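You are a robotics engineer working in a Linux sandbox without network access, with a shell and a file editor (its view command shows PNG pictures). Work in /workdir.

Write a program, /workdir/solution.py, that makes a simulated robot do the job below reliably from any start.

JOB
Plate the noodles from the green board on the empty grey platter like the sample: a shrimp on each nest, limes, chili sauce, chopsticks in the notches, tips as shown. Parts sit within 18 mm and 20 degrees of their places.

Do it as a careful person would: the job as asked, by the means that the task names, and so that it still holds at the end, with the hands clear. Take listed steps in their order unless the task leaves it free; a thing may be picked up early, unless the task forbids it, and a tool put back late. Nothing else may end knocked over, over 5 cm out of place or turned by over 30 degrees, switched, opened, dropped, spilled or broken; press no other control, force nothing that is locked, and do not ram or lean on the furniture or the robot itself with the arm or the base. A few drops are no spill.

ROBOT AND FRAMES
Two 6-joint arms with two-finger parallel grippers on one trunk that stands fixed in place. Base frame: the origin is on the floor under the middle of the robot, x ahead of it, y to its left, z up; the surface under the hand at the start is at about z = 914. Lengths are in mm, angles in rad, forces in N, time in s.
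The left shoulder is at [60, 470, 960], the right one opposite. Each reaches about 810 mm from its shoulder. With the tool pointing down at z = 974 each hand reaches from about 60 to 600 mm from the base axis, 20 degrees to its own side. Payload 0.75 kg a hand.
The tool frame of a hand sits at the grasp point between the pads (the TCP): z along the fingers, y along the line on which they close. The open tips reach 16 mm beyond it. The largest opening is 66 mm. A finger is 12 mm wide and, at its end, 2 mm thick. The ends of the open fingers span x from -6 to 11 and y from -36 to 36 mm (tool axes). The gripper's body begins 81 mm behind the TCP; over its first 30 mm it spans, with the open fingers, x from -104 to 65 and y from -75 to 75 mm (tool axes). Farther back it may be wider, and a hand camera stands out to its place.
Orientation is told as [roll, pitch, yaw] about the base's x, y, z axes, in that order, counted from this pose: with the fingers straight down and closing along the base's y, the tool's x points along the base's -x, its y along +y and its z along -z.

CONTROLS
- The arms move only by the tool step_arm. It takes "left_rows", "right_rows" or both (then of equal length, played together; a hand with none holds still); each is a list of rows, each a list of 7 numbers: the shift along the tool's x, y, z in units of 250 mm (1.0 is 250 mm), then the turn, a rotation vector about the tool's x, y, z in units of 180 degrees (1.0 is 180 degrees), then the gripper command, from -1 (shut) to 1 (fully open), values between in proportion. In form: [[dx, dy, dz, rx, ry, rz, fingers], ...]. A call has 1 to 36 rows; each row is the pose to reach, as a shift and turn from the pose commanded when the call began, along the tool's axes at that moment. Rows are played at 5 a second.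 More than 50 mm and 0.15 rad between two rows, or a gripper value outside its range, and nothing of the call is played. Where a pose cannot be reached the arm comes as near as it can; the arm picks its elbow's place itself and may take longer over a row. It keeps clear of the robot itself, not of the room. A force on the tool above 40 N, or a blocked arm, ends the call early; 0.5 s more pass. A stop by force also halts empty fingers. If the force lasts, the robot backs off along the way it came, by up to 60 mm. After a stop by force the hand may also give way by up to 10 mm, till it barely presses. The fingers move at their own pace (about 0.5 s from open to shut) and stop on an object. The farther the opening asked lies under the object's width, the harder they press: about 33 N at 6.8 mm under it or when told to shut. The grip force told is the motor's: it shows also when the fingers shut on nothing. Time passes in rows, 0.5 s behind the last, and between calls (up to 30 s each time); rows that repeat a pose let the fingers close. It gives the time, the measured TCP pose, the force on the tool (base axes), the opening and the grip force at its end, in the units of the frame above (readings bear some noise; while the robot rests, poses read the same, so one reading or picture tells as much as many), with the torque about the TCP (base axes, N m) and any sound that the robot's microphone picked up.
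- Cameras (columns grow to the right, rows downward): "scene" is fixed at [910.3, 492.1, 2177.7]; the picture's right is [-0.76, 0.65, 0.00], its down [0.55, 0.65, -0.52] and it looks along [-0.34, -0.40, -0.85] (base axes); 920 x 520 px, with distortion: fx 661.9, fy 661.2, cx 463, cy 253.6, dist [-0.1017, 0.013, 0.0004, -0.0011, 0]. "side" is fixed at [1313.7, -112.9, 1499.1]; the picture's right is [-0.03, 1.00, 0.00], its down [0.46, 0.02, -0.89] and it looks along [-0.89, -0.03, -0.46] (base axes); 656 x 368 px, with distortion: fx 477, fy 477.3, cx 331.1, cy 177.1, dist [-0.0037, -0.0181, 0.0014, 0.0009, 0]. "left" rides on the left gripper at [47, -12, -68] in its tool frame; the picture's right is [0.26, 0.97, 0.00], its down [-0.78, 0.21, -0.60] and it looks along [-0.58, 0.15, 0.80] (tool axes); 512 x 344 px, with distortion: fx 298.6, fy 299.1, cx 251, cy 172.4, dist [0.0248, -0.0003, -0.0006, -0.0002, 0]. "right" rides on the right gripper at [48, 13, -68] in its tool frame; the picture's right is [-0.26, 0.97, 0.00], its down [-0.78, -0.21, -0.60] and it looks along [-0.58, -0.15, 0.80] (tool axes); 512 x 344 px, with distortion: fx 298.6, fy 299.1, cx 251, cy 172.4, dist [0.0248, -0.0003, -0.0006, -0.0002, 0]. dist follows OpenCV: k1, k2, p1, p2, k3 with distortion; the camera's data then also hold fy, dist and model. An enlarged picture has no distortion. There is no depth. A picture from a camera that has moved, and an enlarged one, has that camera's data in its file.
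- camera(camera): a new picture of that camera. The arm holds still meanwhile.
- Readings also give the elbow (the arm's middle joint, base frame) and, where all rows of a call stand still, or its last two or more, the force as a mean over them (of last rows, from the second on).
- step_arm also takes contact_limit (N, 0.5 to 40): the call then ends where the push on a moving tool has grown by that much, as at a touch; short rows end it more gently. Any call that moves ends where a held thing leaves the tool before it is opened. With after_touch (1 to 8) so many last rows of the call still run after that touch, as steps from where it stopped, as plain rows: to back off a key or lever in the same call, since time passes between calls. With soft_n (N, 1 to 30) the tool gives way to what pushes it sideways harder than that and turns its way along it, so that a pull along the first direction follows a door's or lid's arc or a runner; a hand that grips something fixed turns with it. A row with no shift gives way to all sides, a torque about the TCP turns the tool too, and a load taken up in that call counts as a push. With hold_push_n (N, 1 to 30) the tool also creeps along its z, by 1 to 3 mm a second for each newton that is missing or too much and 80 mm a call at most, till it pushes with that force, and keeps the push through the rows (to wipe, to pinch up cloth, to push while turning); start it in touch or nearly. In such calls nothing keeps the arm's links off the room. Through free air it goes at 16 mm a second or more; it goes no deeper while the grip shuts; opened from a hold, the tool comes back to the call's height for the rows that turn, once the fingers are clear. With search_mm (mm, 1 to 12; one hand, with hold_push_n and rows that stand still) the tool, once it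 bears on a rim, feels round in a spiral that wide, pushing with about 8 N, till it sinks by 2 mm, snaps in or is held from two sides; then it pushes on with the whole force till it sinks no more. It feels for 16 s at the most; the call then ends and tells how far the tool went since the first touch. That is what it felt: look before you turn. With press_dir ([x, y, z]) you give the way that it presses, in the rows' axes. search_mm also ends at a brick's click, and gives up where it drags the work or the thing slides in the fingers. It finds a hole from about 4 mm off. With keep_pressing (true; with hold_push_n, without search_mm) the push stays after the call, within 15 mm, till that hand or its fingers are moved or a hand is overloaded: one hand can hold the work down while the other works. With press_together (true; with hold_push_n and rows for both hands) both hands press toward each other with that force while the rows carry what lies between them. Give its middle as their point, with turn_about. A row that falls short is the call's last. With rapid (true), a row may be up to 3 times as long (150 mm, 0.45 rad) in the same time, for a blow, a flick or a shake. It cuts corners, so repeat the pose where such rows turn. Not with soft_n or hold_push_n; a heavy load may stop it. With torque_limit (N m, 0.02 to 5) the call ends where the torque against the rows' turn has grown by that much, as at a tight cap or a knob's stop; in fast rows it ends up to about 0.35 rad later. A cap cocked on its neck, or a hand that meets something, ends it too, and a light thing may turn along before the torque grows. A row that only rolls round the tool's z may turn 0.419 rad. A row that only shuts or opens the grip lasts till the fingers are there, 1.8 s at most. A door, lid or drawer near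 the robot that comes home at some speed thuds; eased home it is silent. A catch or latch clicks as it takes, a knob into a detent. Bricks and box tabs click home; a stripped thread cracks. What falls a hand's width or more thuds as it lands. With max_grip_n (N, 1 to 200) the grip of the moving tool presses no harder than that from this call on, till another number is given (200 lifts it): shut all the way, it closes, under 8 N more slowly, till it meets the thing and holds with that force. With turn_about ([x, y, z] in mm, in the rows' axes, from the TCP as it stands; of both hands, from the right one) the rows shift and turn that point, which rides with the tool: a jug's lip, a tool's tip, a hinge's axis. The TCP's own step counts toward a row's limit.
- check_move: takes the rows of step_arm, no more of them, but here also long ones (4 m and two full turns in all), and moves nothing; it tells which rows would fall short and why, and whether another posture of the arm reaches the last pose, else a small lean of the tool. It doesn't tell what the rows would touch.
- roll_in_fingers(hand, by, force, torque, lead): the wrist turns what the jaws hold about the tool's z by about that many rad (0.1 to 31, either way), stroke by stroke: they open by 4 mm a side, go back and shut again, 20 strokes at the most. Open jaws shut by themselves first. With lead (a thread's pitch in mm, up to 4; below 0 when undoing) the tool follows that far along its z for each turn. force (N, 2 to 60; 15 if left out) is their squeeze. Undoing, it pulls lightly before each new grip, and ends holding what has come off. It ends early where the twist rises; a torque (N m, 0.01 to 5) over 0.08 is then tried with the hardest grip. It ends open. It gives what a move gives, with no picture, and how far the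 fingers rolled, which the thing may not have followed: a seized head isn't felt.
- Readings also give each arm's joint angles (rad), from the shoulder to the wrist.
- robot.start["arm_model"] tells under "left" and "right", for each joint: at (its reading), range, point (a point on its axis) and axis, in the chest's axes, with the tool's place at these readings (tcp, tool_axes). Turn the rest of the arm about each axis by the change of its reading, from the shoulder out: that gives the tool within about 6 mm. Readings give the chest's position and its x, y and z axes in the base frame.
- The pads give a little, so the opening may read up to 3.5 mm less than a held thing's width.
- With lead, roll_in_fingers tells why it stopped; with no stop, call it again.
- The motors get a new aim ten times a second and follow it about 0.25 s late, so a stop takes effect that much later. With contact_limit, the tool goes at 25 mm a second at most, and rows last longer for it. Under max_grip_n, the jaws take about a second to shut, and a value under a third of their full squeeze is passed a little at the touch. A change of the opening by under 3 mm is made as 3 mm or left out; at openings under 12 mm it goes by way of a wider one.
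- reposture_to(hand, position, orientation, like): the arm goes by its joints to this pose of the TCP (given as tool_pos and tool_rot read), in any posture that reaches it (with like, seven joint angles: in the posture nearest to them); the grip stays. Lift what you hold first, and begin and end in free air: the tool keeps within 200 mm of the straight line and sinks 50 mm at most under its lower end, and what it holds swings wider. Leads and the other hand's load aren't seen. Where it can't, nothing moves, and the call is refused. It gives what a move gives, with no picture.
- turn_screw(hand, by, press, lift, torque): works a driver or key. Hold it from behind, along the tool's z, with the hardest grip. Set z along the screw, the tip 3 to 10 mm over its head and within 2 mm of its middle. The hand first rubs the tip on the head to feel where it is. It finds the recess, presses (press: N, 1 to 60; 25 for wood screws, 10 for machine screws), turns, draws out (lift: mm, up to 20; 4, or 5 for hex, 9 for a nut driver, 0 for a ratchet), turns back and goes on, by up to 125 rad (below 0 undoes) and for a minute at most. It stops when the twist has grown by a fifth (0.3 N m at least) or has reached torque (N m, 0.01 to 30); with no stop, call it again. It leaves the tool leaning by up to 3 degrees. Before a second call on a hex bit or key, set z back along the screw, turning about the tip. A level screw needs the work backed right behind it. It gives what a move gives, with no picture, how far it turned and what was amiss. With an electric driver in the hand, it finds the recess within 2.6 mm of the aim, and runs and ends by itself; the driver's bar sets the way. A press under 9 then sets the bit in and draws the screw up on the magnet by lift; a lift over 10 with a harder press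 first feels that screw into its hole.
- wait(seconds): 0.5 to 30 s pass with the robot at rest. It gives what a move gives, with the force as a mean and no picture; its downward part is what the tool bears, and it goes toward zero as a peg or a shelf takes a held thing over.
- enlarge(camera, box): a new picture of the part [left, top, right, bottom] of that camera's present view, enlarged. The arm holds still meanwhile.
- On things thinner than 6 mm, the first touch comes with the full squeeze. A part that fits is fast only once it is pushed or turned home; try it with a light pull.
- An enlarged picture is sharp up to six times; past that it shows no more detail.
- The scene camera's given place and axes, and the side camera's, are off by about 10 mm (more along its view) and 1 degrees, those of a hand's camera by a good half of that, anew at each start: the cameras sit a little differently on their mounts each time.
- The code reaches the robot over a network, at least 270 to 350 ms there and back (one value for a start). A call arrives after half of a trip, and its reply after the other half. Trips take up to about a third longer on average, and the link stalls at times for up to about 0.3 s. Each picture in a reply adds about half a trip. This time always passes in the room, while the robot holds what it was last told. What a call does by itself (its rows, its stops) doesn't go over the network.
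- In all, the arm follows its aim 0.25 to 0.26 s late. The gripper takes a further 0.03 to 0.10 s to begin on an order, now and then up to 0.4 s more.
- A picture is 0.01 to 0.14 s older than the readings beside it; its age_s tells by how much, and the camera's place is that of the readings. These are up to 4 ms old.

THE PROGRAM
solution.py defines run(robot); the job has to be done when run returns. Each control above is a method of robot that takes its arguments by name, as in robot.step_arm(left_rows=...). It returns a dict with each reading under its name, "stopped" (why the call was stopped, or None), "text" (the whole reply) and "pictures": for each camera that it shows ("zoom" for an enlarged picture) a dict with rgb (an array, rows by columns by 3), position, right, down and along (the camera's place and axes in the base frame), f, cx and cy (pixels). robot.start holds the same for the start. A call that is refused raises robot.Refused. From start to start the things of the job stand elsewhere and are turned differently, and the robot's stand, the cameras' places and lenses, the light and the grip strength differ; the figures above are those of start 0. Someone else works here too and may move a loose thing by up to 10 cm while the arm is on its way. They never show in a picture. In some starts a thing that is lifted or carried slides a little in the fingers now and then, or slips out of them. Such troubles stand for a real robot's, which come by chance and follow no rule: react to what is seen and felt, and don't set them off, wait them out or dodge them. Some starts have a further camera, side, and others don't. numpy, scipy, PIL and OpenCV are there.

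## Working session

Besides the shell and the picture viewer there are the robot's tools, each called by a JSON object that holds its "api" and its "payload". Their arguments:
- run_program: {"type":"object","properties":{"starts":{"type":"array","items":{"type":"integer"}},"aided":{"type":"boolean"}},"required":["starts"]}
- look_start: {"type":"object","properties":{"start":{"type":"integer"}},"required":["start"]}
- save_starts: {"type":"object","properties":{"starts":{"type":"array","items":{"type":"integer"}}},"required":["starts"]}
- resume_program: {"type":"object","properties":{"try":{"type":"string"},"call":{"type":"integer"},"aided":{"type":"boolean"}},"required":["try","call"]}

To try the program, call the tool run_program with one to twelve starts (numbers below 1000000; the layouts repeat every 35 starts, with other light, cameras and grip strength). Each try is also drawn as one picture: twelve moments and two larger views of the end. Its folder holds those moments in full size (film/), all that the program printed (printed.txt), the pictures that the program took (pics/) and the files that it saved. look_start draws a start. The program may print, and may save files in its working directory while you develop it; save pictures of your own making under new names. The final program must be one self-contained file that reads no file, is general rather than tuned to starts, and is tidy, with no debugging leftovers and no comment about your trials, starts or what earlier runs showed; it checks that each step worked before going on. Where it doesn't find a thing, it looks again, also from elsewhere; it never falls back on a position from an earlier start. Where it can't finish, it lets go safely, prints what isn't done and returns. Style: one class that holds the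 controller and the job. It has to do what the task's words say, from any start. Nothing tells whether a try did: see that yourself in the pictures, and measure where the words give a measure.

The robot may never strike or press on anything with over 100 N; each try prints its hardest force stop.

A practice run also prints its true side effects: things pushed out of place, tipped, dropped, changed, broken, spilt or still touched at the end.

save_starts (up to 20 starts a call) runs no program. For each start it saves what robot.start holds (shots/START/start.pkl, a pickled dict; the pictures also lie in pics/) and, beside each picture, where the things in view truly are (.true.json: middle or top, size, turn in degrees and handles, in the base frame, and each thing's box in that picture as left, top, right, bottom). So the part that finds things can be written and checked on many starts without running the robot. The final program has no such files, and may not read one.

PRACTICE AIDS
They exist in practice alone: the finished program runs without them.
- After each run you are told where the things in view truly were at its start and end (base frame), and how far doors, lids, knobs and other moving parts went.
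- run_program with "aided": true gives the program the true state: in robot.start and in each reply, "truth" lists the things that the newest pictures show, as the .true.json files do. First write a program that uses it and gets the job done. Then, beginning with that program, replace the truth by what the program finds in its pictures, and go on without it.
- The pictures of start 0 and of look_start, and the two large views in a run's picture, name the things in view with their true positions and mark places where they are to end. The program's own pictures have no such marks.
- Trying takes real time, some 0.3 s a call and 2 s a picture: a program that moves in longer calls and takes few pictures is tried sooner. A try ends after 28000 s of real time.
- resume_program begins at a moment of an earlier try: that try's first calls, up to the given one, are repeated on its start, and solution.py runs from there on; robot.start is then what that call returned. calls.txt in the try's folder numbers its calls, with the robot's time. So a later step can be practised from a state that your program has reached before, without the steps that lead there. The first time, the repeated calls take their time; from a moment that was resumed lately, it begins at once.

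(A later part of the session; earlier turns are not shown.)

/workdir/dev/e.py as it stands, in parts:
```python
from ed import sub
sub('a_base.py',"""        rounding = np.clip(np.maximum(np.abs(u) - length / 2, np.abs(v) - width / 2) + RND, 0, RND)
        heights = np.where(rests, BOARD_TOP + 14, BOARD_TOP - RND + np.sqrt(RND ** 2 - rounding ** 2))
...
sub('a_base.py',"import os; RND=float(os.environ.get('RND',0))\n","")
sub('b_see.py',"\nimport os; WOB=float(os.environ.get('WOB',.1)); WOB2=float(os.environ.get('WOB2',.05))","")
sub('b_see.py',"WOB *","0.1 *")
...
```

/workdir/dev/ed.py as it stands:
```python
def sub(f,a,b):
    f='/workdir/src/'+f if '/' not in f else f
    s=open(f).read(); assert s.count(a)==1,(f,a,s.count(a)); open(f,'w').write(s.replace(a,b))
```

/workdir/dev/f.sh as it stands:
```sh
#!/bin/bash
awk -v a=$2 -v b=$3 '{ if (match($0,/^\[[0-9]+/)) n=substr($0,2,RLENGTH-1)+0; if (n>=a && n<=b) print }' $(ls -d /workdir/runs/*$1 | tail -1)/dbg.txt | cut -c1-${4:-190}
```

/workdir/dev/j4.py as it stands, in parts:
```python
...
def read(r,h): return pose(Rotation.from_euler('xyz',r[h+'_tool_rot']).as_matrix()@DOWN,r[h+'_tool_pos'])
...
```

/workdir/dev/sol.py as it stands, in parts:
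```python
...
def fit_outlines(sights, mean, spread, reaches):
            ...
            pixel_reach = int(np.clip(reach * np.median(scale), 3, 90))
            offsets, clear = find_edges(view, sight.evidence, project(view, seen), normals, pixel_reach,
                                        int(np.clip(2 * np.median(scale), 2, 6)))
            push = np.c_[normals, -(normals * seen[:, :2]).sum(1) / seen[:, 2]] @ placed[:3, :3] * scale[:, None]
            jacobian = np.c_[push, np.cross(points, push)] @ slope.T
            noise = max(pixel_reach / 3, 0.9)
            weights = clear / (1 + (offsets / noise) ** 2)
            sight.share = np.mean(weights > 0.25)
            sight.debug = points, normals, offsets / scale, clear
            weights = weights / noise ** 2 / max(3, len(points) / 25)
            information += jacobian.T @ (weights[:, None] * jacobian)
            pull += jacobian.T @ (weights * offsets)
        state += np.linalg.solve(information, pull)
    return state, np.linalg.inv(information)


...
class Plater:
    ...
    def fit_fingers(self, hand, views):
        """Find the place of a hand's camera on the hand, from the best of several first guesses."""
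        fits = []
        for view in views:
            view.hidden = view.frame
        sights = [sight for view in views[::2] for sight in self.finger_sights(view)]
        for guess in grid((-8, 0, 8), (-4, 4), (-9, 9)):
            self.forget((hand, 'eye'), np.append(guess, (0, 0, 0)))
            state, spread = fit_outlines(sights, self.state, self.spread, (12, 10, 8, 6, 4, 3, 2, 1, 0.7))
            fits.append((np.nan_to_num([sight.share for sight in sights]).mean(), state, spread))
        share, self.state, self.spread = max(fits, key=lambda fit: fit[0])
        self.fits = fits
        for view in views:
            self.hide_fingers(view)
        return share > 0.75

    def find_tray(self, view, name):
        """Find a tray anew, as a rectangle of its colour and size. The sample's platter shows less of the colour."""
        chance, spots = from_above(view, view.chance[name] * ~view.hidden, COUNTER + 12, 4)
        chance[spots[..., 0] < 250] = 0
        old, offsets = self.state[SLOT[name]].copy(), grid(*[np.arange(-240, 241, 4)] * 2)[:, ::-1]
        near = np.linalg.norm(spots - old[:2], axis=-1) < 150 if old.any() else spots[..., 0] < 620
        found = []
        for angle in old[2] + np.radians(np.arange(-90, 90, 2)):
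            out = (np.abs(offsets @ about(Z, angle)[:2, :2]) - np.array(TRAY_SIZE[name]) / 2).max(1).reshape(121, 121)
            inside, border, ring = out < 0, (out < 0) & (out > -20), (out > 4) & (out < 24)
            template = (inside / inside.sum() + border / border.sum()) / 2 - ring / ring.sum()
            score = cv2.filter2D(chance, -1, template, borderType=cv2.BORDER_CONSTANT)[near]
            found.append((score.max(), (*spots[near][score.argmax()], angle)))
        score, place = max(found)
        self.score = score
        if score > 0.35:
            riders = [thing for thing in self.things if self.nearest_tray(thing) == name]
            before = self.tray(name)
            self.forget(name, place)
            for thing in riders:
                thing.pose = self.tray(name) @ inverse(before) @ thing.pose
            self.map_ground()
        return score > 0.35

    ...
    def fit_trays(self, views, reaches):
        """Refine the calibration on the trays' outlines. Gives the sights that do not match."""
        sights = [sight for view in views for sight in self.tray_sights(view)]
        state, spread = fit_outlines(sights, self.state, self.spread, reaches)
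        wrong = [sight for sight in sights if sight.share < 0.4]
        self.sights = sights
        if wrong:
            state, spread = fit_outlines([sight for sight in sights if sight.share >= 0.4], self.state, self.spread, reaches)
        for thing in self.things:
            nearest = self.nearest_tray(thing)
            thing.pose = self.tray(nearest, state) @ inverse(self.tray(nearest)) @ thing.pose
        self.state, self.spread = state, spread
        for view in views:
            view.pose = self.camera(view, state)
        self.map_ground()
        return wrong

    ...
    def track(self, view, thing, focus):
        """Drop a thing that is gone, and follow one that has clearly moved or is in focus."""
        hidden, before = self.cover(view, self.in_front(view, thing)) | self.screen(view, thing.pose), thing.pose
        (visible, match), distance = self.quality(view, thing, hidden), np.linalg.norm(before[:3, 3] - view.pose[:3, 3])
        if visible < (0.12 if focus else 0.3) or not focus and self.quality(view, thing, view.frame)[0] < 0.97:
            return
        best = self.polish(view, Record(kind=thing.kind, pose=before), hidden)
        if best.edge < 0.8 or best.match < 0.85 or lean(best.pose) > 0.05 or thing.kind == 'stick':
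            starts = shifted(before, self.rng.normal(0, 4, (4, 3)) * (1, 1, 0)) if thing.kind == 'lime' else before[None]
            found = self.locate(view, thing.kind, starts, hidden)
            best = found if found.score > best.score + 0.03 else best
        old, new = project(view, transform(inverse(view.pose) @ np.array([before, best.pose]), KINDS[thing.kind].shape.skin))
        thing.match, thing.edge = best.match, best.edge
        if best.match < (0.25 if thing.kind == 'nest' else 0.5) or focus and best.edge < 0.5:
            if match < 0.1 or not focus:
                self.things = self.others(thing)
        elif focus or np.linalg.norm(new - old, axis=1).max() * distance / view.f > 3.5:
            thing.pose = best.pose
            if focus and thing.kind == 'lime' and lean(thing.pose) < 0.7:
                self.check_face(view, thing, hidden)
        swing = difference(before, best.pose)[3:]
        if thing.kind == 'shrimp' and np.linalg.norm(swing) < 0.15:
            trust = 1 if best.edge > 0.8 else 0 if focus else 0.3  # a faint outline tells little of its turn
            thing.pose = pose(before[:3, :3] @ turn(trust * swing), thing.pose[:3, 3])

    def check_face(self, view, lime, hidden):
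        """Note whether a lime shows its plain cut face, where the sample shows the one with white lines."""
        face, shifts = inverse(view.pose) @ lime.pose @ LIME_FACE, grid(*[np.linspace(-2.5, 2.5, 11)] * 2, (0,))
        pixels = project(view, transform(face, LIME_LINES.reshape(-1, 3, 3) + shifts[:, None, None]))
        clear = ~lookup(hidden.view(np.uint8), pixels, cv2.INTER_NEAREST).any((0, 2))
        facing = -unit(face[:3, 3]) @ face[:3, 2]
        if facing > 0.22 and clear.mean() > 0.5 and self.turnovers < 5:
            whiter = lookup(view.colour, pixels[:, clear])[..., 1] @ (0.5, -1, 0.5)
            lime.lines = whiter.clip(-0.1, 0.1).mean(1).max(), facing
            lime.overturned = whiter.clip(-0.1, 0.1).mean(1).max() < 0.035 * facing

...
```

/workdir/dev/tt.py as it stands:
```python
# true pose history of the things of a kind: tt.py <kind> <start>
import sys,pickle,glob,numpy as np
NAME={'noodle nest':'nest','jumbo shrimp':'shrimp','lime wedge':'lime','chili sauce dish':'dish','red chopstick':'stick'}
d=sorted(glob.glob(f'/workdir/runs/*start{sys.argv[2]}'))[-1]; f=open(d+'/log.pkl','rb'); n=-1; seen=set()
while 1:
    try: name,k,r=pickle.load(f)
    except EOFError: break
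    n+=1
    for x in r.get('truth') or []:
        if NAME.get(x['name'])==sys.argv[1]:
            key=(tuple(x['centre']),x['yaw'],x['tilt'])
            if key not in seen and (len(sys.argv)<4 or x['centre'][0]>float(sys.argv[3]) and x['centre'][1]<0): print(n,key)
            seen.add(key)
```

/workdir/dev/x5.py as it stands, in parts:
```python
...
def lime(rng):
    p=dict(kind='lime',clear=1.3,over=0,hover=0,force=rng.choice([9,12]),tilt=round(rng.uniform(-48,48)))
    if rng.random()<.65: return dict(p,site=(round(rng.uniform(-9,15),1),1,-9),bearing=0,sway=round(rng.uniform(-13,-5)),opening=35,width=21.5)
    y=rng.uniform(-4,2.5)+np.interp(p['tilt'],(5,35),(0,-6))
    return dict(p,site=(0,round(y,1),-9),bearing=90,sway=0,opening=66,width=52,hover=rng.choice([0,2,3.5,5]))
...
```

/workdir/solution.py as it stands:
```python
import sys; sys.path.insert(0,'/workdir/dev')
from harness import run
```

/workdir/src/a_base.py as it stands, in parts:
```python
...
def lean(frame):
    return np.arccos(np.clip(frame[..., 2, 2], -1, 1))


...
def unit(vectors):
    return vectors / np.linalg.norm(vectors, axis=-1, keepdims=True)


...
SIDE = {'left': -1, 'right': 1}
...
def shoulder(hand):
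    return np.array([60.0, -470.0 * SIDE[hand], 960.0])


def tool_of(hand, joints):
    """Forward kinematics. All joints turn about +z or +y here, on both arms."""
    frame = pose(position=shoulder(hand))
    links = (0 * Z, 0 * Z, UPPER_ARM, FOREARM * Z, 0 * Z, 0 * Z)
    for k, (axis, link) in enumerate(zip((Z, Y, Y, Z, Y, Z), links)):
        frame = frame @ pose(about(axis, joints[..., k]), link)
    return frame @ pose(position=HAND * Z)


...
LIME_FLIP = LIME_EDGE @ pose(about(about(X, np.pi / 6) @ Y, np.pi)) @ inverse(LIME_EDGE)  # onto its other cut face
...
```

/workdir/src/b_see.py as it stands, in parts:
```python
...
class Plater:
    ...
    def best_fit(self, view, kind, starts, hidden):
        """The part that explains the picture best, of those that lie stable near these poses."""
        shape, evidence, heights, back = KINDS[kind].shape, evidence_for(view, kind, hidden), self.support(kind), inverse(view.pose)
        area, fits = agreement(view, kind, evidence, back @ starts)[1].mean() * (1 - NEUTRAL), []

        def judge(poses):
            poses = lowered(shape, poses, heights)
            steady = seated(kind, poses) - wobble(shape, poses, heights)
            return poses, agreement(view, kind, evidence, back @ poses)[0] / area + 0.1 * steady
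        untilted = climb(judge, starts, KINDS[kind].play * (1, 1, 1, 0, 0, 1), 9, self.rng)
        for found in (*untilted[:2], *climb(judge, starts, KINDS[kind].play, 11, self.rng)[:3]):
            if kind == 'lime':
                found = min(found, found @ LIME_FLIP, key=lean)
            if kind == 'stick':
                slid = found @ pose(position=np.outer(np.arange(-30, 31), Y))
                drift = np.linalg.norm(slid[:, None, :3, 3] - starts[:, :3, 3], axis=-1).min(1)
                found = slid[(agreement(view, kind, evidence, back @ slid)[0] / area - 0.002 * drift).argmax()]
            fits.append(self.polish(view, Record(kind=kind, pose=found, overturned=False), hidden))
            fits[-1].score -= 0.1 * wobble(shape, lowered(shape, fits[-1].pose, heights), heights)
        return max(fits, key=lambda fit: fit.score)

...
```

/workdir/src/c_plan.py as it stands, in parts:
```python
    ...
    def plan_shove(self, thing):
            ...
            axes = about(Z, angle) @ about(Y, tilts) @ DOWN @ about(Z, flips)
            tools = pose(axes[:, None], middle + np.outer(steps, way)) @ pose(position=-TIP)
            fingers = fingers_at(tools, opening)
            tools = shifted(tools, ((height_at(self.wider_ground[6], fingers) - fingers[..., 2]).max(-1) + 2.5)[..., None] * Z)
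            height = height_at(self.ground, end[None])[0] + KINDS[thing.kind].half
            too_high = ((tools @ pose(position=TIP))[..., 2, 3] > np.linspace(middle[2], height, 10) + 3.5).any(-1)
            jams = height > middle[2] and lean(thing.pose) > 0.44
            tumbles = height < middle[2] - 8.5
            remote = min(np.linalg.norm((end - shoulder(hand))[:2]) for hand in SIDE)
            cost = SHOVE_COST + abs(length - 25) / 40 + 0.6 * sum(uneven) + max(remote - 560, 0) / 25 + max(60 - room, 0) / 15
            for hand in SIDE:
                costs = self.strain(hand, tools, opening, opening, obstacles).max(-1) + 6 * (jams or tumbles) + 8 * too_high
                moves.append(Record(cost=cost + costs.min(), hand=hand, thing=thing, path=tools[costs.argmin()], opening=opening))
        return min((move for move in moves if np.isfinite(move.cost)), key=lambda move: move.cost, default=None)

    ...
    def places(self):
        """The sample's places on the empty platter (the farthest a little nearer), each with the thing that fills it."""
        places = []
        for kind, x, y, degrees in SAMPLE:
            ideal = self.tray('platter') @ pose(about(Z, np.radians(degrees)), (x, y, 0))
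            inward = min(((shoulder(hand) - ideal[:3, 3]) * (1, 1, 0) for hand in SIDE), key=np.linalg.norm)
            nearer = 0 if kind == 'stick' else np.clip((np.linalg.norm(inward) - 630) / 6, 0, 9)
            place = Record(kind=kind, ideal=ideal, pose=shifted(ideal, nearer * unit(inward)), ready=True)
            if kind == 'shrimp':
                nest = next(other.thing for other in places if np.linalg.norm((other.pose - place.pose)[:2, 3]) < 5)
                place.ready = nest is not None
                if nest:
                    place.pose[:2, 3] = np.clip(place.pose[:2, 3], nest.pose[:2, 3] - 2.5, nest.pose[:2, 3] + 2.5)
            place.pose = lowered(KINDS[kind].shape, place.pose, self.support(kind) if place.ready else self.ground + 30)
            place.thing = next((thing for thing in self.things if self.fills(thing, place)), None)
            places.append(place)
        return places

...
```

```bash
cd /workdir/dev; ./f.sh 468 189 280 165 | grep -v "see scene" | grep -v "move [lr] 42"
```

```text
[189 503s] PLACES xxxxxx----- missing [] real 686s
[189 503s] MOVE lime right final cost 0.6 [375.4  27.2 924.4] lean 0 -> [ 479.6 -129.6  930.4] err [-0.5 -1.7  0.4] yaw 2 tilt 0/0
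[189 503s]   grip w21.5 tilt 18 at [375.6  34.7 935.2]
[191 520s]    move r 36 to [363.8  25.9 980.9] err [-0.7 -0.5  1.3] 0.2 up -1.9 w 33.5 0.0   
[192 520s]   see right p10 b6 
        upd lime [373.9  26.6 924.4] by 0.2/2 m0.79 e0.85 err [-1.1 -1.9  0.4] yaw 0 tilt 0/0
[192 520s]   grip w21.5 tilt 18 at [374.5  34.2 935.2]
[193 523s]    move r 8 to [365.4  27.9 969.5] err [-0.2 -1.2 -2.9] 0.8 up 0.1 w 33.5 0.0   
[194 525s]    move r 6 to [374.5  34.2 937.2] err [-0.7 -0.1  1.6] 0.1 up 1.5 w 33.5 0.1   
[195 526s]    move r 6 to [374.5  34.2 937.2] err [-0.3  0.4 -0. ] 0.2 up 0.2 w 33.5 0.0   
[196 527s]    move r 3 to [374.5  34.2 934.2] err [ 0.   0.2 -0.5] 0.1 up 0.4 w 33.5 0.1   
[197 528s]    move r 3 to [374.5  34.2 933.2] err [ 0.5 -0.9  0.1] 0.3 up 0.2 w 33.5 0.0   
[198 529s]    move r 3 to [374.5  34.2 932.2] err [ 1.2 -0.6  0.9] 0.3 up 0.3 w 33.5 0.1   
[199 530s]    move r 3 to [374.5  34.2 931.2] err [ 1.2 -0.3  1.8] 0.4 up 4.6 w 33.2 0.2   
[200 532s]    fingers 14.6 -> 19.2 10.0 
[201 534s]    move r 3 to [375.2  34.3 942.2] err [-1.1  0.2  0.5] 0.2 up -1.8 w 14.5 0.2 stopped in row 4 (right hand): the held thing left the tool; the comma  
[202 535s]    fingers 14.6 -> 14.5 0.1 
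[203 537s]    fingers 33.5 -> 33.5 0.2 
[204 539s]    move r 10 to [361.6  25.4 990.5] err [ 0.3  0.2 12.6] 1.7 up -2.0 w 33.5 0.0   
[204 539s] PICK FAILED
[207 546s] PLACES xxxxxx----- missing [] real 735s
[207 546s] MOVE lime right final cost 3.1 [374.   26.6 924.4] lean 0 -> [ 478.4 -130.2  930.4] err [ 0.  -0.8  0.4] yaw -5 tilt 0/0
[207 546s]   grip w21.5 tilt 18 at [374.6  34.2 935.2]
[209 562s]    move r 36 to [362.4  25.9 980.9] err [-2.3  1.8  1.3] 0.4 up -0.7 w 33.5 0.1   
[210 562s]   see right p10 b5 
        upd lime [373.4  26.1 924.4] by 0.3/4 m0.77 e0.77 err [-0.3 -1.2  0.4] yaw -0 tilt 0/0
[210 562s]   grip w21.5 tilt 18 at [373.3  33.7 935.2]
[211 565s]    move r 8 to [364.8  26.8 969.5] err [ 1.9 -1.3  2. ] 0.3 up 2.1 w 33.5 0.1   
[212 567s]    move r 6 to [373.3  33.7 937.2] err [0.8 0.3 0.7] 0.2 up 1.0 w 33.5 0.3   
[213 568s]    move r 3 to [373.3  33.7 934.2] err [0.9 0.5 1. ] 0.3 up 1.4 w 33.5 0.1   
[214 569s]    move r 3 to [373.3  33.7 933.2] err [0.1 0.3 0.5] 0.1 up 0.5 w 33.5 0.0   
[215 570s]    move r 3 to [373.3  33.7 932.2] err [-0.1 -0.   0.9] 0.2 up -1.2 w 33.5 0.1   
[216 571s]    move r 3 to [373.3  33.7 931.2] err [0.2 0.1 1.9] 0.2 up 4.2 w 33.2 0.1   
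[217 573s]    fingers 14.6 -> 19.8 9.9 
[218 574s]    move r 3 to [373.   34.8 941.3] err [-1.5 -0.3  2.6] 0.3 up -1.7 w 14.0 0.0 stopped in row 3 (right hand): the held thing left the tool; the comma  
[219 576s]    fingers 14.6 -> 14.0 0.2 
[220 577s]    fingers 33.5 -> 34.0 0.1 
[221 579s]    move r 10 to [359.9  24.2 991.6] err [-0.9 -0.1 13.5] 1.7 up -3.1 w 34.0 0.1   
[221 579s] PICK FAILED
[224 586s] PLACES xxxxxx----- missing [] real 777s
[224 586s] MOVE lime right final cost 5.0 [373.5  26.2 924.4] lean 0 -> [ 478.1 -130.5  930.4] err [ 1.8 -0.1  0.4] yaw -4 tilt 0/0
[224 586s]   grip w21.5 tilt 25 at [372.6  31.7 935.5]
[226 602s]    move r 36 to [358.8  16.6 978.9] err [-1.1  2.1  2.5] 0.4 up -0.1 w 34.0 0.0   
[227 602s]   see right p10 b6 
        upd lime [371.3  24.8 924.4] by 2.7/4 m0.76 e0.86 err [-0.5 -1.4  0.4] yaw 0 tilt 0/0
[227 602s]   grip w21.5 tilt 25 at [370.1  30.3 935.5]
[228 605s]    move r 8 to [360.4  18.4 968.1] err [ 0.3 -0.9  0.8] 0.3 up 2.3 w 34.0 0.0   
[229 607s]    move r 6 to [370.1  30.3 937.5] err [ 0.4 -1.   0.9] 0.2 up -0.4 w 34.0 0.0   
[230 608s]    move r 3 to [370.1  30.3 934.5] err [-0.  -0.6 -1. ] 0.4 up 1.8 w 34.0 0.0   
[231 609s]    move r 3 to [370.1  30.3 933.5] err [ 0.4 -0.1  0.4] 0.3 up 0.1 w 34.0 0.0   
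[232 610s]    move r 3 to [370.1  30.3 932.5] err [0.  0.1 1.6] 0.1 up 0.7 w 34.0 0.0   
[233 611s]    move r 3 to [370.1  30.3 931.5] err [ 0.  -0.3  1.9] 0.3 up 8.9 w 33.8 0.0   
[234 613s]    fingers 14.6 -> 19.8 10.1 
[235 615s]    move r 3 to [369.2  30.3 941.6] err [-0.2  0.7  1.1] 0.2 up -0.1 w 13.8 0.1 stopped in row 3 (right hand): the held thing left the tool; the comma  
[236 616s]    fingers 14.6 -> 13.8 0.1 
[237 618s]    fingers 33.5 -> 33.8 0.0 
[238 620s]    move r 10 to [355.7  14.1 987.9] err [-0.1  0.6 11.4] 1.4 up -1.0 w 33.8 0.0   
[238 620s] PICK FAILED
[241 627s] PLACES xxxxxx----- missing [] real 822s
[241 627s] MOVE lime right final cost 6.0 [371.4  24.8 924.4] lean 0 -> [ 478.3 -130.5  930.4] err [ 0.5 -1.4  0.4] yaw -2 tilt 0/0
[241 627s]   grip w21.5 tilt 11 at [371.7  34.4 934.6]
[243 645s]    move r 36 to [363.1  30.6 981.7] err [-1.6 -0.2  1.7] 0.5 up 0.8 w 33.8 0.0   
[244 645s]   see right p10 b5 
        upd lime [371.1  25.4 924.4] by 0.8/2 m0.78 e0.92 err [ 0.3 -0.7  0.4] yaw -0 tilt 0/0
[244 645s]   grip w21.5 tilt 11 at [371.1  35.  934.6]
[245 647s]    move r 8 to [364.8  32.  969.9] err [0.8 0.2 1.7] 0.3 up 2.0 w 33.8 0.0   
[246 649s]    move r 6 to [371.1  35.  936.6] err [ 0.5 -0.3  0.1] 0.2 up 1.7 w 33.8 0.0   
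[247 650s]    move r 3 to [371.1  35.  933.6] err [0.2 0.1 1.1] 0.2 up 0.9 w 33.8 0.0   
[248 651s]    move r 3 to [371.1  35.  932.6] err [ 0.6 -0.1  0.8] 0.4 up -0.3 w 33.8 0.1   
[249 652s]    move r 3 to [371.1  35.  931.6] err [0.6 0.9 1.2] 0.3 up -1.0 w 33.8 0.0   
[250 654s]    move r 3 to [371.1  35.  930.6] err [0.3 1.2 2.2] 0.2 up -1.5 w 33.8 0.1   
[251 655s]    move r 3 to [371.1  35.  929.6] err [0.6 1.4 3. ] 0.4 up 2.4 w 33.8 0.0   
[252 656s]    move r 3 to [371.1  35.  928.6] err [0.9 1.2 4.1] 0.6 up 2.6 w 33.8 0.1   
[253 657s]    move r 3 to [371.1  35.  927.6] err [1.3 1.1 4.8] 0.5 up 8.2 w 33.8 0.0   
[254 660s]    fingers 14.6 -> 19.5 9.5 
[255 661s]    move r 3 to [369.8  38.  940.6] err [ 1.5  0.5 -5.8] 0.4 up -2.4 w 19.0 11.2   
[256 662s]    fingers 14.6 -> 19.0 10.5 
[257 664s]    move r 24 to [ 489.9 -132.7  957.4] err [-102.   150.9   30.3] 86.1 up -1.5 w 15.0 0.1 stopped in row 5 (right hand): the held thing left the tool; the
[258 666s]    fingers 14.6 -> 15.0 0.0 
[259 667s]    fingers 14.6 -> 15.0 0.0 
[260 668s]    fingers 30.5 -> 30.0 0.0 
[261 670s]    move r 10 to [ 370.8    1.4 1037.1] err [-0.9 -1.2  9.7] 1.0 up -3.0 w 30.0 0.0   
        NEW lime [369.4  26.3 924.4] m0.87 e0.92 err [-0.5  1.3  0.4] yaw 0 tilt 0/0
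[266 677s] PLACES xxxxxx----- missing [] real 884s
[266 677s] MOVE lime left relay cost 4.1 [369.4  26.3 924.4] lean 0 -> [375.   30.  924.4] err [-0.5  1.4  0.4] yaw 0 tilt 0/0
[266 677s]   grip w52.0 tilt 0 at [373.1  25.3 931.3]
[267 698s]    move l 36 to [373.1  25.3 979.3] err [ 2.9 -1.  -5.2] 0.2 up -1.4 w 64.0 0.0   
[268 698s]   see left p10 b9 
        upd lime [370.1  25.1 924.4] by 0.9/0 m0.73 e0.89 err [-0.   0.5  0.4] yaw 0 tilt 0/0
[268 698s]   grip w52.0 tilt 0 at [373.8  24.  931.3]
[269 701s]    move l 8 to [373.8  24.  967.3] err [ 2.5  0.2 -4.5] 0.3 up 0.8 w 64.0 0.1   
[270 703s]    move l 6 to [373.8  24.  933.3] err [ 1.7  1.9 -2.1] 0.6 up 1.4 w 64.0 0.1   
[271 704s]    move l 6 to [373.8  24.  933.3] err [ 1.7  1.2 -0.8] 0.3 up -1.5 w 64.0 0.0   
[272 705s]    move l 6 to [373.8  24.  933.3] err [1.1 0.5 1.5] 0.3 up 0.4 w 64.0 0.0   
[273 706s]    move l 3 to [373.8  24.  930.3] err [ 0.7  1.3 -0.3] 0.4 up 11.5 w 64.2 0.1   
[274 708s]    fingers 35.4 -> 49.5 9.8 
[275 710s]    move l 3 to [373.4  23.8 939.3] err [-0.2  2.4 -2.2] 0.1 up -3.2 w 49.2 10.7   
[276 711s]    fingers 35.4 -> 49.2 10.9 
[277 718s]    move l 24 to [371.5  29.4 945.3] err [ 0.5 -0.1 14.3] 3.3 up 0.4 w 37.5 0.2 stopped in row 30 (left hand): the held thing left the tool; the comma  
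[278 720s]    fingers 35.4 -> 34.5 0.1 
[279 721s]    fingers 35.4 -> 34.5 0.2 
[280 723s]    fingers 60.5 -> 60.5 0.0 
```

```bash
cd /workdir/dev; ./f.sh 489 530 568 165 | grep -v "see scene" | grep -v "move [lr] 42"; python tt.py stick 489 | tail -12
```

```text
[530 1534s] PLACES xxxxxx-xx-x missing [] real 1894s
[530 1534s] MOVE stick right final cost 2.3 [419.3  74.6 928. ] lean 0 -> [ 573. -147.  931.] err [-1.8 -1.1  0. ] yaw 0 tilt 0/0
[530 1534s]   grip w7.4 tilt 24 at [386.3  55.6 943.1]
[532 1550s]    move r 36 to [369.4  45.8 986.9] err [-2.3  1.3 -1.1] 0.1 up -1.3 w 19.6 0.1   
[533 1550s]   see right p5 b10 
        upd stick [418.8  73.9 928. ] by 0.5/0 m0.96 e1.00 err [-2.2 -1.3 -0. ] yaw 0 tilt 0/0
[533 1550s]   grip w7.4 tilt 24 at [385.8  54.9 943.1]
[534 1553s]    move r 8 to [373.1  47.6 976. ] err [0.3 0.1 0.8] 0.3 up 1.7 w 19.6 0.0   
[535 1555s]    move r 6 to [385.8  54.9 943.1] err [-0.6 -0.5 -0.1] 0.2 up -1.1 w 19.6 0.0   
[536 1557s]    fingers 0.0 -> 5.9 20.9 
[537 1558s]    move r 3 to [386.1  55.7 952.6] err [ 0.   0.  -0.9] 0.3 up -2.2 w 5.9 20.9   
[538 1560s]    fingers 0.0 -> 5.9 21.4 
[539 1566s]    move r 24 to [ 580.3 -183.7  961.1] err [-0.5 -0.9  0. ] 0.4 up 0.8 w 5.9 20.7   
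[540 1566s]   held stick shift(tool) [0. 0. 0.] turn [0. 0. 0.] m0.96 e1.00 err [ 1.3 -4.  -0.5] yaw -0 tilt 10/10
[540 1566s]   see right p8 b9 
[541 1568s]    move r 6 to [ 580.1 -183.7  953.1] err [ 0.8 -0.8  1. ] 0.4 up 1.4 w 5.9 21.0   
[542 1570s]    move r 3 to [ 580.1 -183.7  946.1] err [ 2.  -0.3  1.8] 0.5 up 1.4 w 5.9 21.1   
[543 1571s]    fingers 16.9 -> 16.9 0.0 
[544 1573s]    move r 10 to [ 578.6 -205.3  989. ] err [1.3 0.6 0.5] 0.2 up -2.6 w 16.9 0.1   
[545 1573s]   see right p8 b10 
        upd stick [ 573.4 -148.3  931. ] by 3.6/0 m0.89 e0.80 err [ 0.7 -5.   0. ] yaw 0 tilt 0/0
        upd stick [ 576.1 -143.6  936. ] by 7.4/0 m0.96 e0.92 err [ 3.3 -0.3  5. ] yaw 0 tilt 0/0
[548 1580s] PLACES xxxxxx-xx-x missing [] real 1949s
[548 1580s] MOVE stick right final cost 6.9 [ 576.1 -143.5  936. ] lean 0 -> [ 572.7 -147.1  931. ] err [ 3.3 -0.3  5. ] yaw 0 tilt 0/0
[548 1580s]   grip w7.4 tilt 48 at [ 580.8 -161.4  949.8]
[549 1594s]    move r 36 to [ 585.9 -196.8  981.9] err [-0.9  1.2  0.3] 0.2 up 0.8 w 19.9 0.0   
[550 1594s]   see right p9 b10 
        upd stick [ 573.4 -144.7  932. ] by 5.1/0 m0.96 e0.86 err [ 0.5 -1.6  1. ] yaw 0 tilt 0/0
[550 1594s]   grip w7.4 tilt 40 at [ 577.7 -161.   944.6]
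[551 1597s]    move r 8 to [ 579.9 -184.5  972.1] err [ 1.4 -0.2  9.8] 1.0 up -0.0 w 19.9 0.0   
[552 1600s]    move r 6 to [ 577.7 -161.   944.6] err [-0.1 -2.3 -2.6] 0.4 up -0.3 w 19.9 0.0   
[553 1601s]    move r 6 to [ 577.7 -161.   944.6] err [ 1.3 -1.6 -0.7] 0.3 up -1.3 w 19.9 0.1   
[554 1602s]    move r 6 to [ 577.7 -161.   944.6] err [ 1.6 -0.9  0.7] 0.4 up 1.0 w 19.9 0.1   
[555 1603s]    fingers 0.0 -> 5.5 21.0 
[556 1605s]    move r 3 to [ 578.6 -161.7  955.3] err [1.3 0.5 5. ] 0.7 up 0.8 w 5.5 20.8   
[557 1606s]    fingers 0.0 -> 5.5 21.3 
[558 1609s]    move r 24 to [ 575.  -164.9  959.6] err [ 1.2 -0.8 -0.5] 0.4 up 1.5 w 5.5 21.2   
[559 1609s]   held stick shift(tool) [0. 0. 0.] turn [0. 0. 0.] m0.96 e0.86 err [-0.3 -2.4  0.6] yaw -0 tilt 10/10
[559 1609s]   see right p10 b10 
[560 1611s]    move r 6 to [ 575.1 -164.8  951.6] err [ 1.6 -1.  -0.3] 0.4 up 1.7 w 5.5 21.1   
[561 1612s]    move r 6 to [ 575.1 -164.8  951.6] err [ 0.  -0.6 -1.1] 0.1 up -0.6 w 5.5 21.0   
[562 1613s]    move r 3 to [ 575.1 -164.8  944.6] err [ 0.6 -0.1  1.6] 0.2 up 2.9 w 5.5 21.2   
[563 1615s]    fingers 16.5 -> 16.5 0.1 
[564 1617s]    move r 10 to [ 577.7 -197.9  983.8] err [ 1.4 -0.4 -0. ] 0.3 up -2.0 w 16.5 0.0   
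[565 1617s]   see right p9 b9 
        upd stick [ 573.3 -147.9  931. ] by 0.5/0 m0.94 e0.93 err [ 0.2 -2.8  0. ] yaw -1 tilt 0/0
[568 1625s] PLACES xxxxxx-xxxx missing [] real 1997s
[568 1625s] MOVE lime left relay cost 13.9 [632.1 161.1 922.2] lean 117 -> [360.   45.  934.4] err [1.7 1.5 0.2] yaw 5 tilt 117/109
[568 1625s]   grip w52.0 tilt 54 at [629.  163.4 943.8]
539 ((571.0, -141.0, 946.0), 16.0, 10)
541 ((572.0, -141.0, 939.0), 16.0, 10)
542 ((574.0, -140.0, 932.0), 16.0, 11)
543 ((574.0, -140.0, 931.0), 15.0, 0)
556 ((575.0, -140.0, 945.0), 15.0, 1)
557 ((575.0, -139.0, 946.0), 15.0, 1)
558 ((574.0, -143.0, 944.0), 16.0, 10)
559 ((574.0, -143.0, 943.0), 16.0, 10)
560 ((574.0, -144.0, 937.0), 16.0, 10)
561 ((572.0, -143.0, 936.0), 16.0, 10)
562 ((573.0, -143.0, 931.0), 16.0, 10)
563 ((574.0, -142.0, 931.0), 16.0, 0)
```

```bash
cd /workdir/dev; export OMP_NUM_THREADS=1; cp -r ../src ../src_v7; python - <<'E'
from ed import sub
sub('a_base.py',"""def tool_of(hand, joints):""","""def homeward(point):
    \"\"\"The level vector from a point to the nearer shoulder.\"\"\"
    return min(((shoulder(hand) - point) * (1, 1, 0) for hand in SIDE), key=np.linalg.norm)


def tool_of(hand, joints):""")
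sub('b_see.py',"""            if kind == 'lime':
                found = min(found, found @ LIME_FLIP, key=lean)
""","""            if kind == 'lime':  # of one that lies on its skin, the face toward the robot counts as the upper one
                found = min(found, found @ LIME_FLIP,
                            key=lambda frame: min(lean(frame), 1.6) - 0.01 * frame[:3, 2] @ unit(homeward(frame[:3, 3])))
""")
sub('c_plan.py',"""            remote = min(np.linalg.norm((end - shoulder(hand))[:2]) for hand in SIDE)
""","""            remote = np.linalg.norm(homeward(end))
""")
sub('c_plan.py',"""            inward = min(((shoulder(hand) - ideal[:3, 3]) * (1, 1, 0) for hand in SIDE), key=np.linalg.norm)
""","""            inward = homeward(ideal[:3, 3])
""")
E
./mk.sh; sed -n 288,385p ../src/a_base.py
```

```text
def project(view, points):
    """Pixels of points that are given in the camera's frame."""
    return points[..., :2] / np.maximum(points[..., 2:], 1e-3) * view.f + view.centre


def white_balance(features, earlier):
    """The counter's colour: the offset that best explains these pixels as counter, board or platter.

    A camera keeps its cast, so after a few pictures it is sought only close to the earlier ones.
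    """
    offsets = features[:, None] - np.array(list(SURFACES.values()))
    white = usual = np.median(earlier, 0) if earlier else np.array([0.2, 0.35, 5.0])
    for width in (0.12, 0.08, 0.05, 0.04, 0.03, 0.03) if len(earlier) < 5 else (0.02, 0.02, 0.02):
        weights = np.exp(-0.5 * (((offsets - white) / (width, width, 0.3)) ** 2).sum(-1))
        white = (np.einsum('nk,nkc->c', weights, offsets) + 10 * usual) / (weights.sum() + 10)
    return white


def camera_pose(picture):
    axes = np.array([picture[name] for name in ('right', 'down', 'along')]).T
    return pose(Rotation.from_matrix(axes).as_matrix(), picture['position'])


def develop(picture, whites):
    """A picture without distortion, with its features and the chance of each colour at each pixel."""
    rgb, f, centre = picture['rgb'], picture['f'], np.array([picture['cx'], picture['cy']])
    height, width = rgb.shape[:2]
    lens, ideal = ([[f, 0, centre[0]], [0, fy, centre[1]], [0, 0, 1]] for fy in (picture.get('fy', f), f))
    source = cv2.initUndistortRectifyMap(np.array(lens), np.array(picture.get('dist', [0.0] * 5)), None,
                                         np.array(ideal), (width, height), cv2.CV_32FC2)[0]
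    view = Record(f=f, centre=centre, told=camera_pose(picture),
                  hidden=((source < 2) | (source > (width - 3, height - 3))).any(-1))
    logs = np.log(cv2.GaussianBlur(lookup(rgb.astype(np.float32), source), (0, 0), 0.9) + 6)
    colour = np.dstack([logs[..., 0] - logs[..., 1], logs[..., 1] - logs[..., 2], logs[..., 1]])
    rays = rays_of(view, np.indices((width, height)).T.astype(np.float32)) @ view.told[:3, :3].T
    above = view.told[2, 3] - COUNTER - 10
    spots = view.told[:2, 3] + above * rays[::8, ::8, :2] / np.maximum(-rays[::8, ::8, 2:], 1e-3)
    view.white = white_balance(colour[::8, ::8][(np.abs(spots - (450, 150)) < (170, 650)).all(-1)], whites)
    colour -= view.white.astype(np.float32)
    slope = sum(gain * cv2.Sobel(colour[..., k], -1, d, 1 - d, scale=1 / 8) ** 2
                for k, gain in ((0, 9), (2, 1)) for d in (0, 1))
    scale = f / above * np.maximum(-rays[..., 2], 0.6)
    texture = np.log(cv2.medianBlur(np.sqrt(slope), 5) * np.sqrt(scale).astype(np.float32) + 0.004)
    channels, view.chance = [*cv2.split(colour), texture], {}
    for name, weight, means, deviations, link in COLOURS:
        a, b, light, rough = ((channel - m) / d for channel, m, d in zip(channels, means, deviations))
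        distance = (a - link * b) ** 2 / (1 - link ** 2) + b * b + light * light + rough * rough
        peak = float(weight / np.prod(deviations) / np.sqrt(1 - link ** 2))
        view.chance[name] = view.chance.get(name, 0) + peak * np.exp(-0.5 * np.minimum(distance, 80))
    total = sum(view.chance.values()) + 0.003
    view.chance = {name: density / total for name, density in view.chance.items()}
    view.colour, view.black = colour * np.array([1, 1, 0.5], np.float32), logs.max(-1) < 3
    return view


def silhouette(view, shape, placed, margin=0):
    """The pixels that a shape covers; placed is its pose in the camera's frame."""
    mask = np.zeros(view.hidden.shape, np.uint8)
    for piece in shape.pieces:
        points = transform(placed, piece)
        if (points[:, 2] > 8).sum() > 2:
            hull = cv2.convexHull(np.round(8 * project(view, points[points[:, 2] > 8])).astype(np.int32))
            cv2.fillConvexPoly(mask, hull, 1, shift=3)
            if margin:
                cv2.polylines(mask, [hull], True, 1, 2 * margin, shift=3)
    return mask > 0


def outline(view, shape, placed, hidden, spacing):
    """Points along the visible outline of a shape, in its own frame, and their outward normals in the picture."""
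    eye, points, normals = inverse(placed)[:3, 3], [], []
    for piece, planes in zip(shape.pieces, shape.planes):
        axis, rays = -planes[np.argmax(planes @ np.append(eye, 1)), :3], piece - eye
        flat = rays @ null_space([axis]) / np.maximum(rays @ axis, 1e-3)[:, None]
        corners = piece[cv2.convexHull(flat.astype(np.float32), returnPoints=False)[:, 0]]
        sides = np.roll(corners, -1, 0) - corners
        across = np.cross(sides, unit(corners + sides / 2 - eye))
        ends = np.append(0, np.cumsum(np.linalg.norm(across, axis=1)))
        side, share = np.divmod(np.interp(np.arange(spacing / 2, ends[-1], spacing), ends, np.arange(len(ends))), 1)
        side = side.astype(int)
        points.append(corners[side] + share[:, None] * sides[side])
        normals.append(across[side] * np.sign((across[side] * (points[-1] - piece.mean(0))).sum(1))[:, None])
    points, normals = np.vstack(points), unit(np.vstack(normals) @ placed[:2, :3].T)
    seen = transform(placed, points)
    if len(shape.pieces) > 1:
        hidden = hidden | silhouette(view, shape, placed)
    covered = lookup(hidden.view(np.uint8), project(view, seen) + 2 * normals, cv2.INTER_NEAREST)
    keep = (seen[:, 2] > 10) & (covered == 0)
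    return points[keep], normals[keep]


def find_edges(view, evidence, pixels, normals, reach, band):
    """Along each normal, the offset to the colour step where the evidence ends, and how clear that is (0 to 1)."""
    offsets = np.arange(-reach - band - 2, reach + band + 3)
    lines, at = pixels[:, None] + offsets[:, None] * normals[:, None], np.arange(band + 2, len(offsets) - band - 2)
    colour, sums = lookup(view.colour, lines), np.cumsum(lookup(evidence, lines), 1)
    step = np.linalg.norm(colour[:, at + 1] + colour[:, at + 2] - colour[:, at - 1] - colour[:, at - 2], axis=2) / 2
    ending = (sums[:, at - 2] - sums[:, at - 2 - band] - sums[:, at + 1 + band] + sums[:, at + 1]) / band
```

```bash
cd /workdir/dev; cat > fin.py <<'E'
# writes the final, self-contained program
s=open('/workdir/dev/sol.py').read()
for line in ("            sight.debug = points, normals, offsets / scale, clear\n","        self.fits = fits\n","        self.score = score\n","        self.sights = sights\n",
             "        thing.match, thing.edge = best.match, best.edge\n","            lime.lines = whiter.clip(-0.1, 0.1).mean(1).max(), facing\n"):
    assert s.count(line)==1,line
    s=s.replace(line,'')
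open('/workdir/dev/final.py','w').write(s)
E
cp ../solution.py stub.py; python fin.py; cp final.py ../solution.py; cd ..; python -c "import solution"; wc solution.py; awk 'length>130' solution.py | wc -l; python -m pyflakes solution.py 2>&1 | head
```

```text
 1649 11702 97765 solution.py
3
python3.13: No module named pyflakes
```

{"api": "run_program", "payload": {"starts": [524,465]}}

```text
start 524: the program ran to its end; ended at 1543 s after 581 calls; force stops 0; side effects: none; picture: runs/030_start524/film.png
truly, at the start (base frame, mm): oblong platter middle [469.0, -169.0, 923.0], turned 16.0 degrees; noodle nest middle [528.0, 381.0, 935.0], turned 103.0 degrees; noodle nest middle [517.0, 210.0, 939.0], turned -88.0 degrees; noodle nest middle [547.0, 137.0, 939.0], turned 19.0 degrees; jumbo shrimp middle [522.0, 276.0, 931.0], turned -179.0 degrees; jumbo shrimp middle [431.0, 290.0, 931.0], turned 46.0 degrees; jumbo shrimp middle [435.0, 193.0, 931.0], turned 118.0 degrees; lime wedge middle [591.0, 57.0, 922.0], turned -91.0 degrees; lime wedge middle [459.0, 91.0, 934.0], turned 152.0 degrees; chili sauce dish middle [356.0, 43.0, 935.0], turned 34.0 degrees; red chopstick middle [384.0, 223.0, 942.0], turned -178.0 degrees; red chopstick middle [348.0, 221.0, 942.0], turned -178.0 degrees; garnish board middle [440.0, 190.0, 926.0], turned -88.0 degrees
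truly, at the end (base frame, mm): oblong platter middle [469.0, -169.0, 923.0], turned 16.0 degrees; noodle nest middle [488.0, -127.0, 935.0], turned -47.0 degrees; noodle nest middle [418.0, -145.0, 935.0], turned -132.0 degrees; noodle nest middle [348.0, -166.0, 935.0], turned -14.0 degrees; jumbo shrimp middle [490.0, -125.0, 957.0], turned 38.0 degrees; jumbo shrimp middle [421.0, -145.0, 957.0], turned 37.0 degrees; jumbo shrimp middle [349.0, -164.0, 957.0], turned 38.0 degrees; lime wedge middle [441.0, -219.0, 930.0], turned 17.0 degrees; lime wedge middle [372.0, -240.0, 930.0], turned 17.0 degrees; chili sauce dish middle [519.0, -197.0, 931.0], turned 21.0 degrees; red chopstick middle [599.0, -137.0, 931.0], turned 16.0 degrees; red chopstick middle [573.0, -138.0, 931.0], turned 16.0 degrees; sample dish middle [524.0, -540.0, 966.0], turned -74.0 degrees
All parts are plated.

start 465: the program ran to its end; ended at 1176 s after 431 calls; force stops 0; side effects: none; picture: runs/030_start465/film.png
truly, at the start (base frame, mm): oblong platter middle [454.0, -139.0, 923.0], turned -6.0 degrees; noodle nest middle [555.0, 282.0, 939.0], turned -25.0 degrees; noodle nest middle [528.0, 200.0, 939.0], turned -90.0 degrees; noodle nest middle [527.0, 112.0, 939.0], turned -90.0 degrees; jumbo shrimp middle [489.0, 370.0, 924.0], turned 165.0 degrees; jumbo shrimp middle [448.0, 188.0, 931.0], turned -167.0 degrees; jumbo shrimp middle [309.0, 85.0, 926.0], turned -166.0 degrees; lime wedge middle [568.0, 34.0, 934.0], turned 125.0 degrees; lime wedge middle [451.0, 81.0, 934.0], turned -24.0 degrees; chili sauce dish middle [379.0, 59.0, 935.0], turned -90.0 degrees; red chopstick middle [395.0, 219.0, 942.0], turned 180.0 degrees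; red chopstick middle [359.0, 219.0, 942.0], turned 180.0 degrees; garnish board middle [450.0, 184.0, 926.0], turned -90.0 degrees
truly, at the end (base frame, mm): oblong platter middle [443.0, -172.0, 923.0], turned 1.0 degrees; noodle nest middle [401.0, -137.0, 935.0], turned -74.0 degrees; noodle nest middle [472.0, -135.0, 935.0], turned 166.0 degrees; noodle nest middle [326.0, -140.0, 935.0], turned -155.0 degrees; jumbo shrimp middle [329.0, -137.0, 957.0], turned 22.0 degrees; jumbo shrimp middle [401.0, -135.0, 957.0], turned 22.0 degrees; jumbo shrimp middle [471.0, -137.0, 957.0], turned 20.0 degrees; lime wedge middle [404.0, -215.0, 930.0], turned 2.0 degrees; lime wedge middle [333.0, -217.0, 930.0], turned 3.0 degrees; chili sauce dish middle [484.0, -212.0, 931.0], turned 79.0 degrees; red chopstick middle [579.0, -171.0, 931.0], turned 1.0 degrees; red chopstick middle [551.0, -172.0, 931.0], turned 1.0 degrees; sample dish middle [518.0, -487.0, 966.0], turned -75.0 degrees
All parts are plated.
```

```bash
cd /workdir; ls runs/030_start524; ls runs/030_start524/film; tail -3 runs/030_start524/calls.txt | cut -c1-200; cp dev/stub.py solution.py
```

```text
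calls.txt
film
film.png
pics
printed.txt
solution.py
00_0s.png
01_42s.png
02_89s.png
03_152s.png
04_247s.png
05_362s.png
06_504s.png
07_707s.png
08_1009s.png
09_1180s.png
10_1385s.png
11_1543s.png
579 1538.5 s step_arm
580 1538.8 s enlarge
581 1542.4 s enlarge
```

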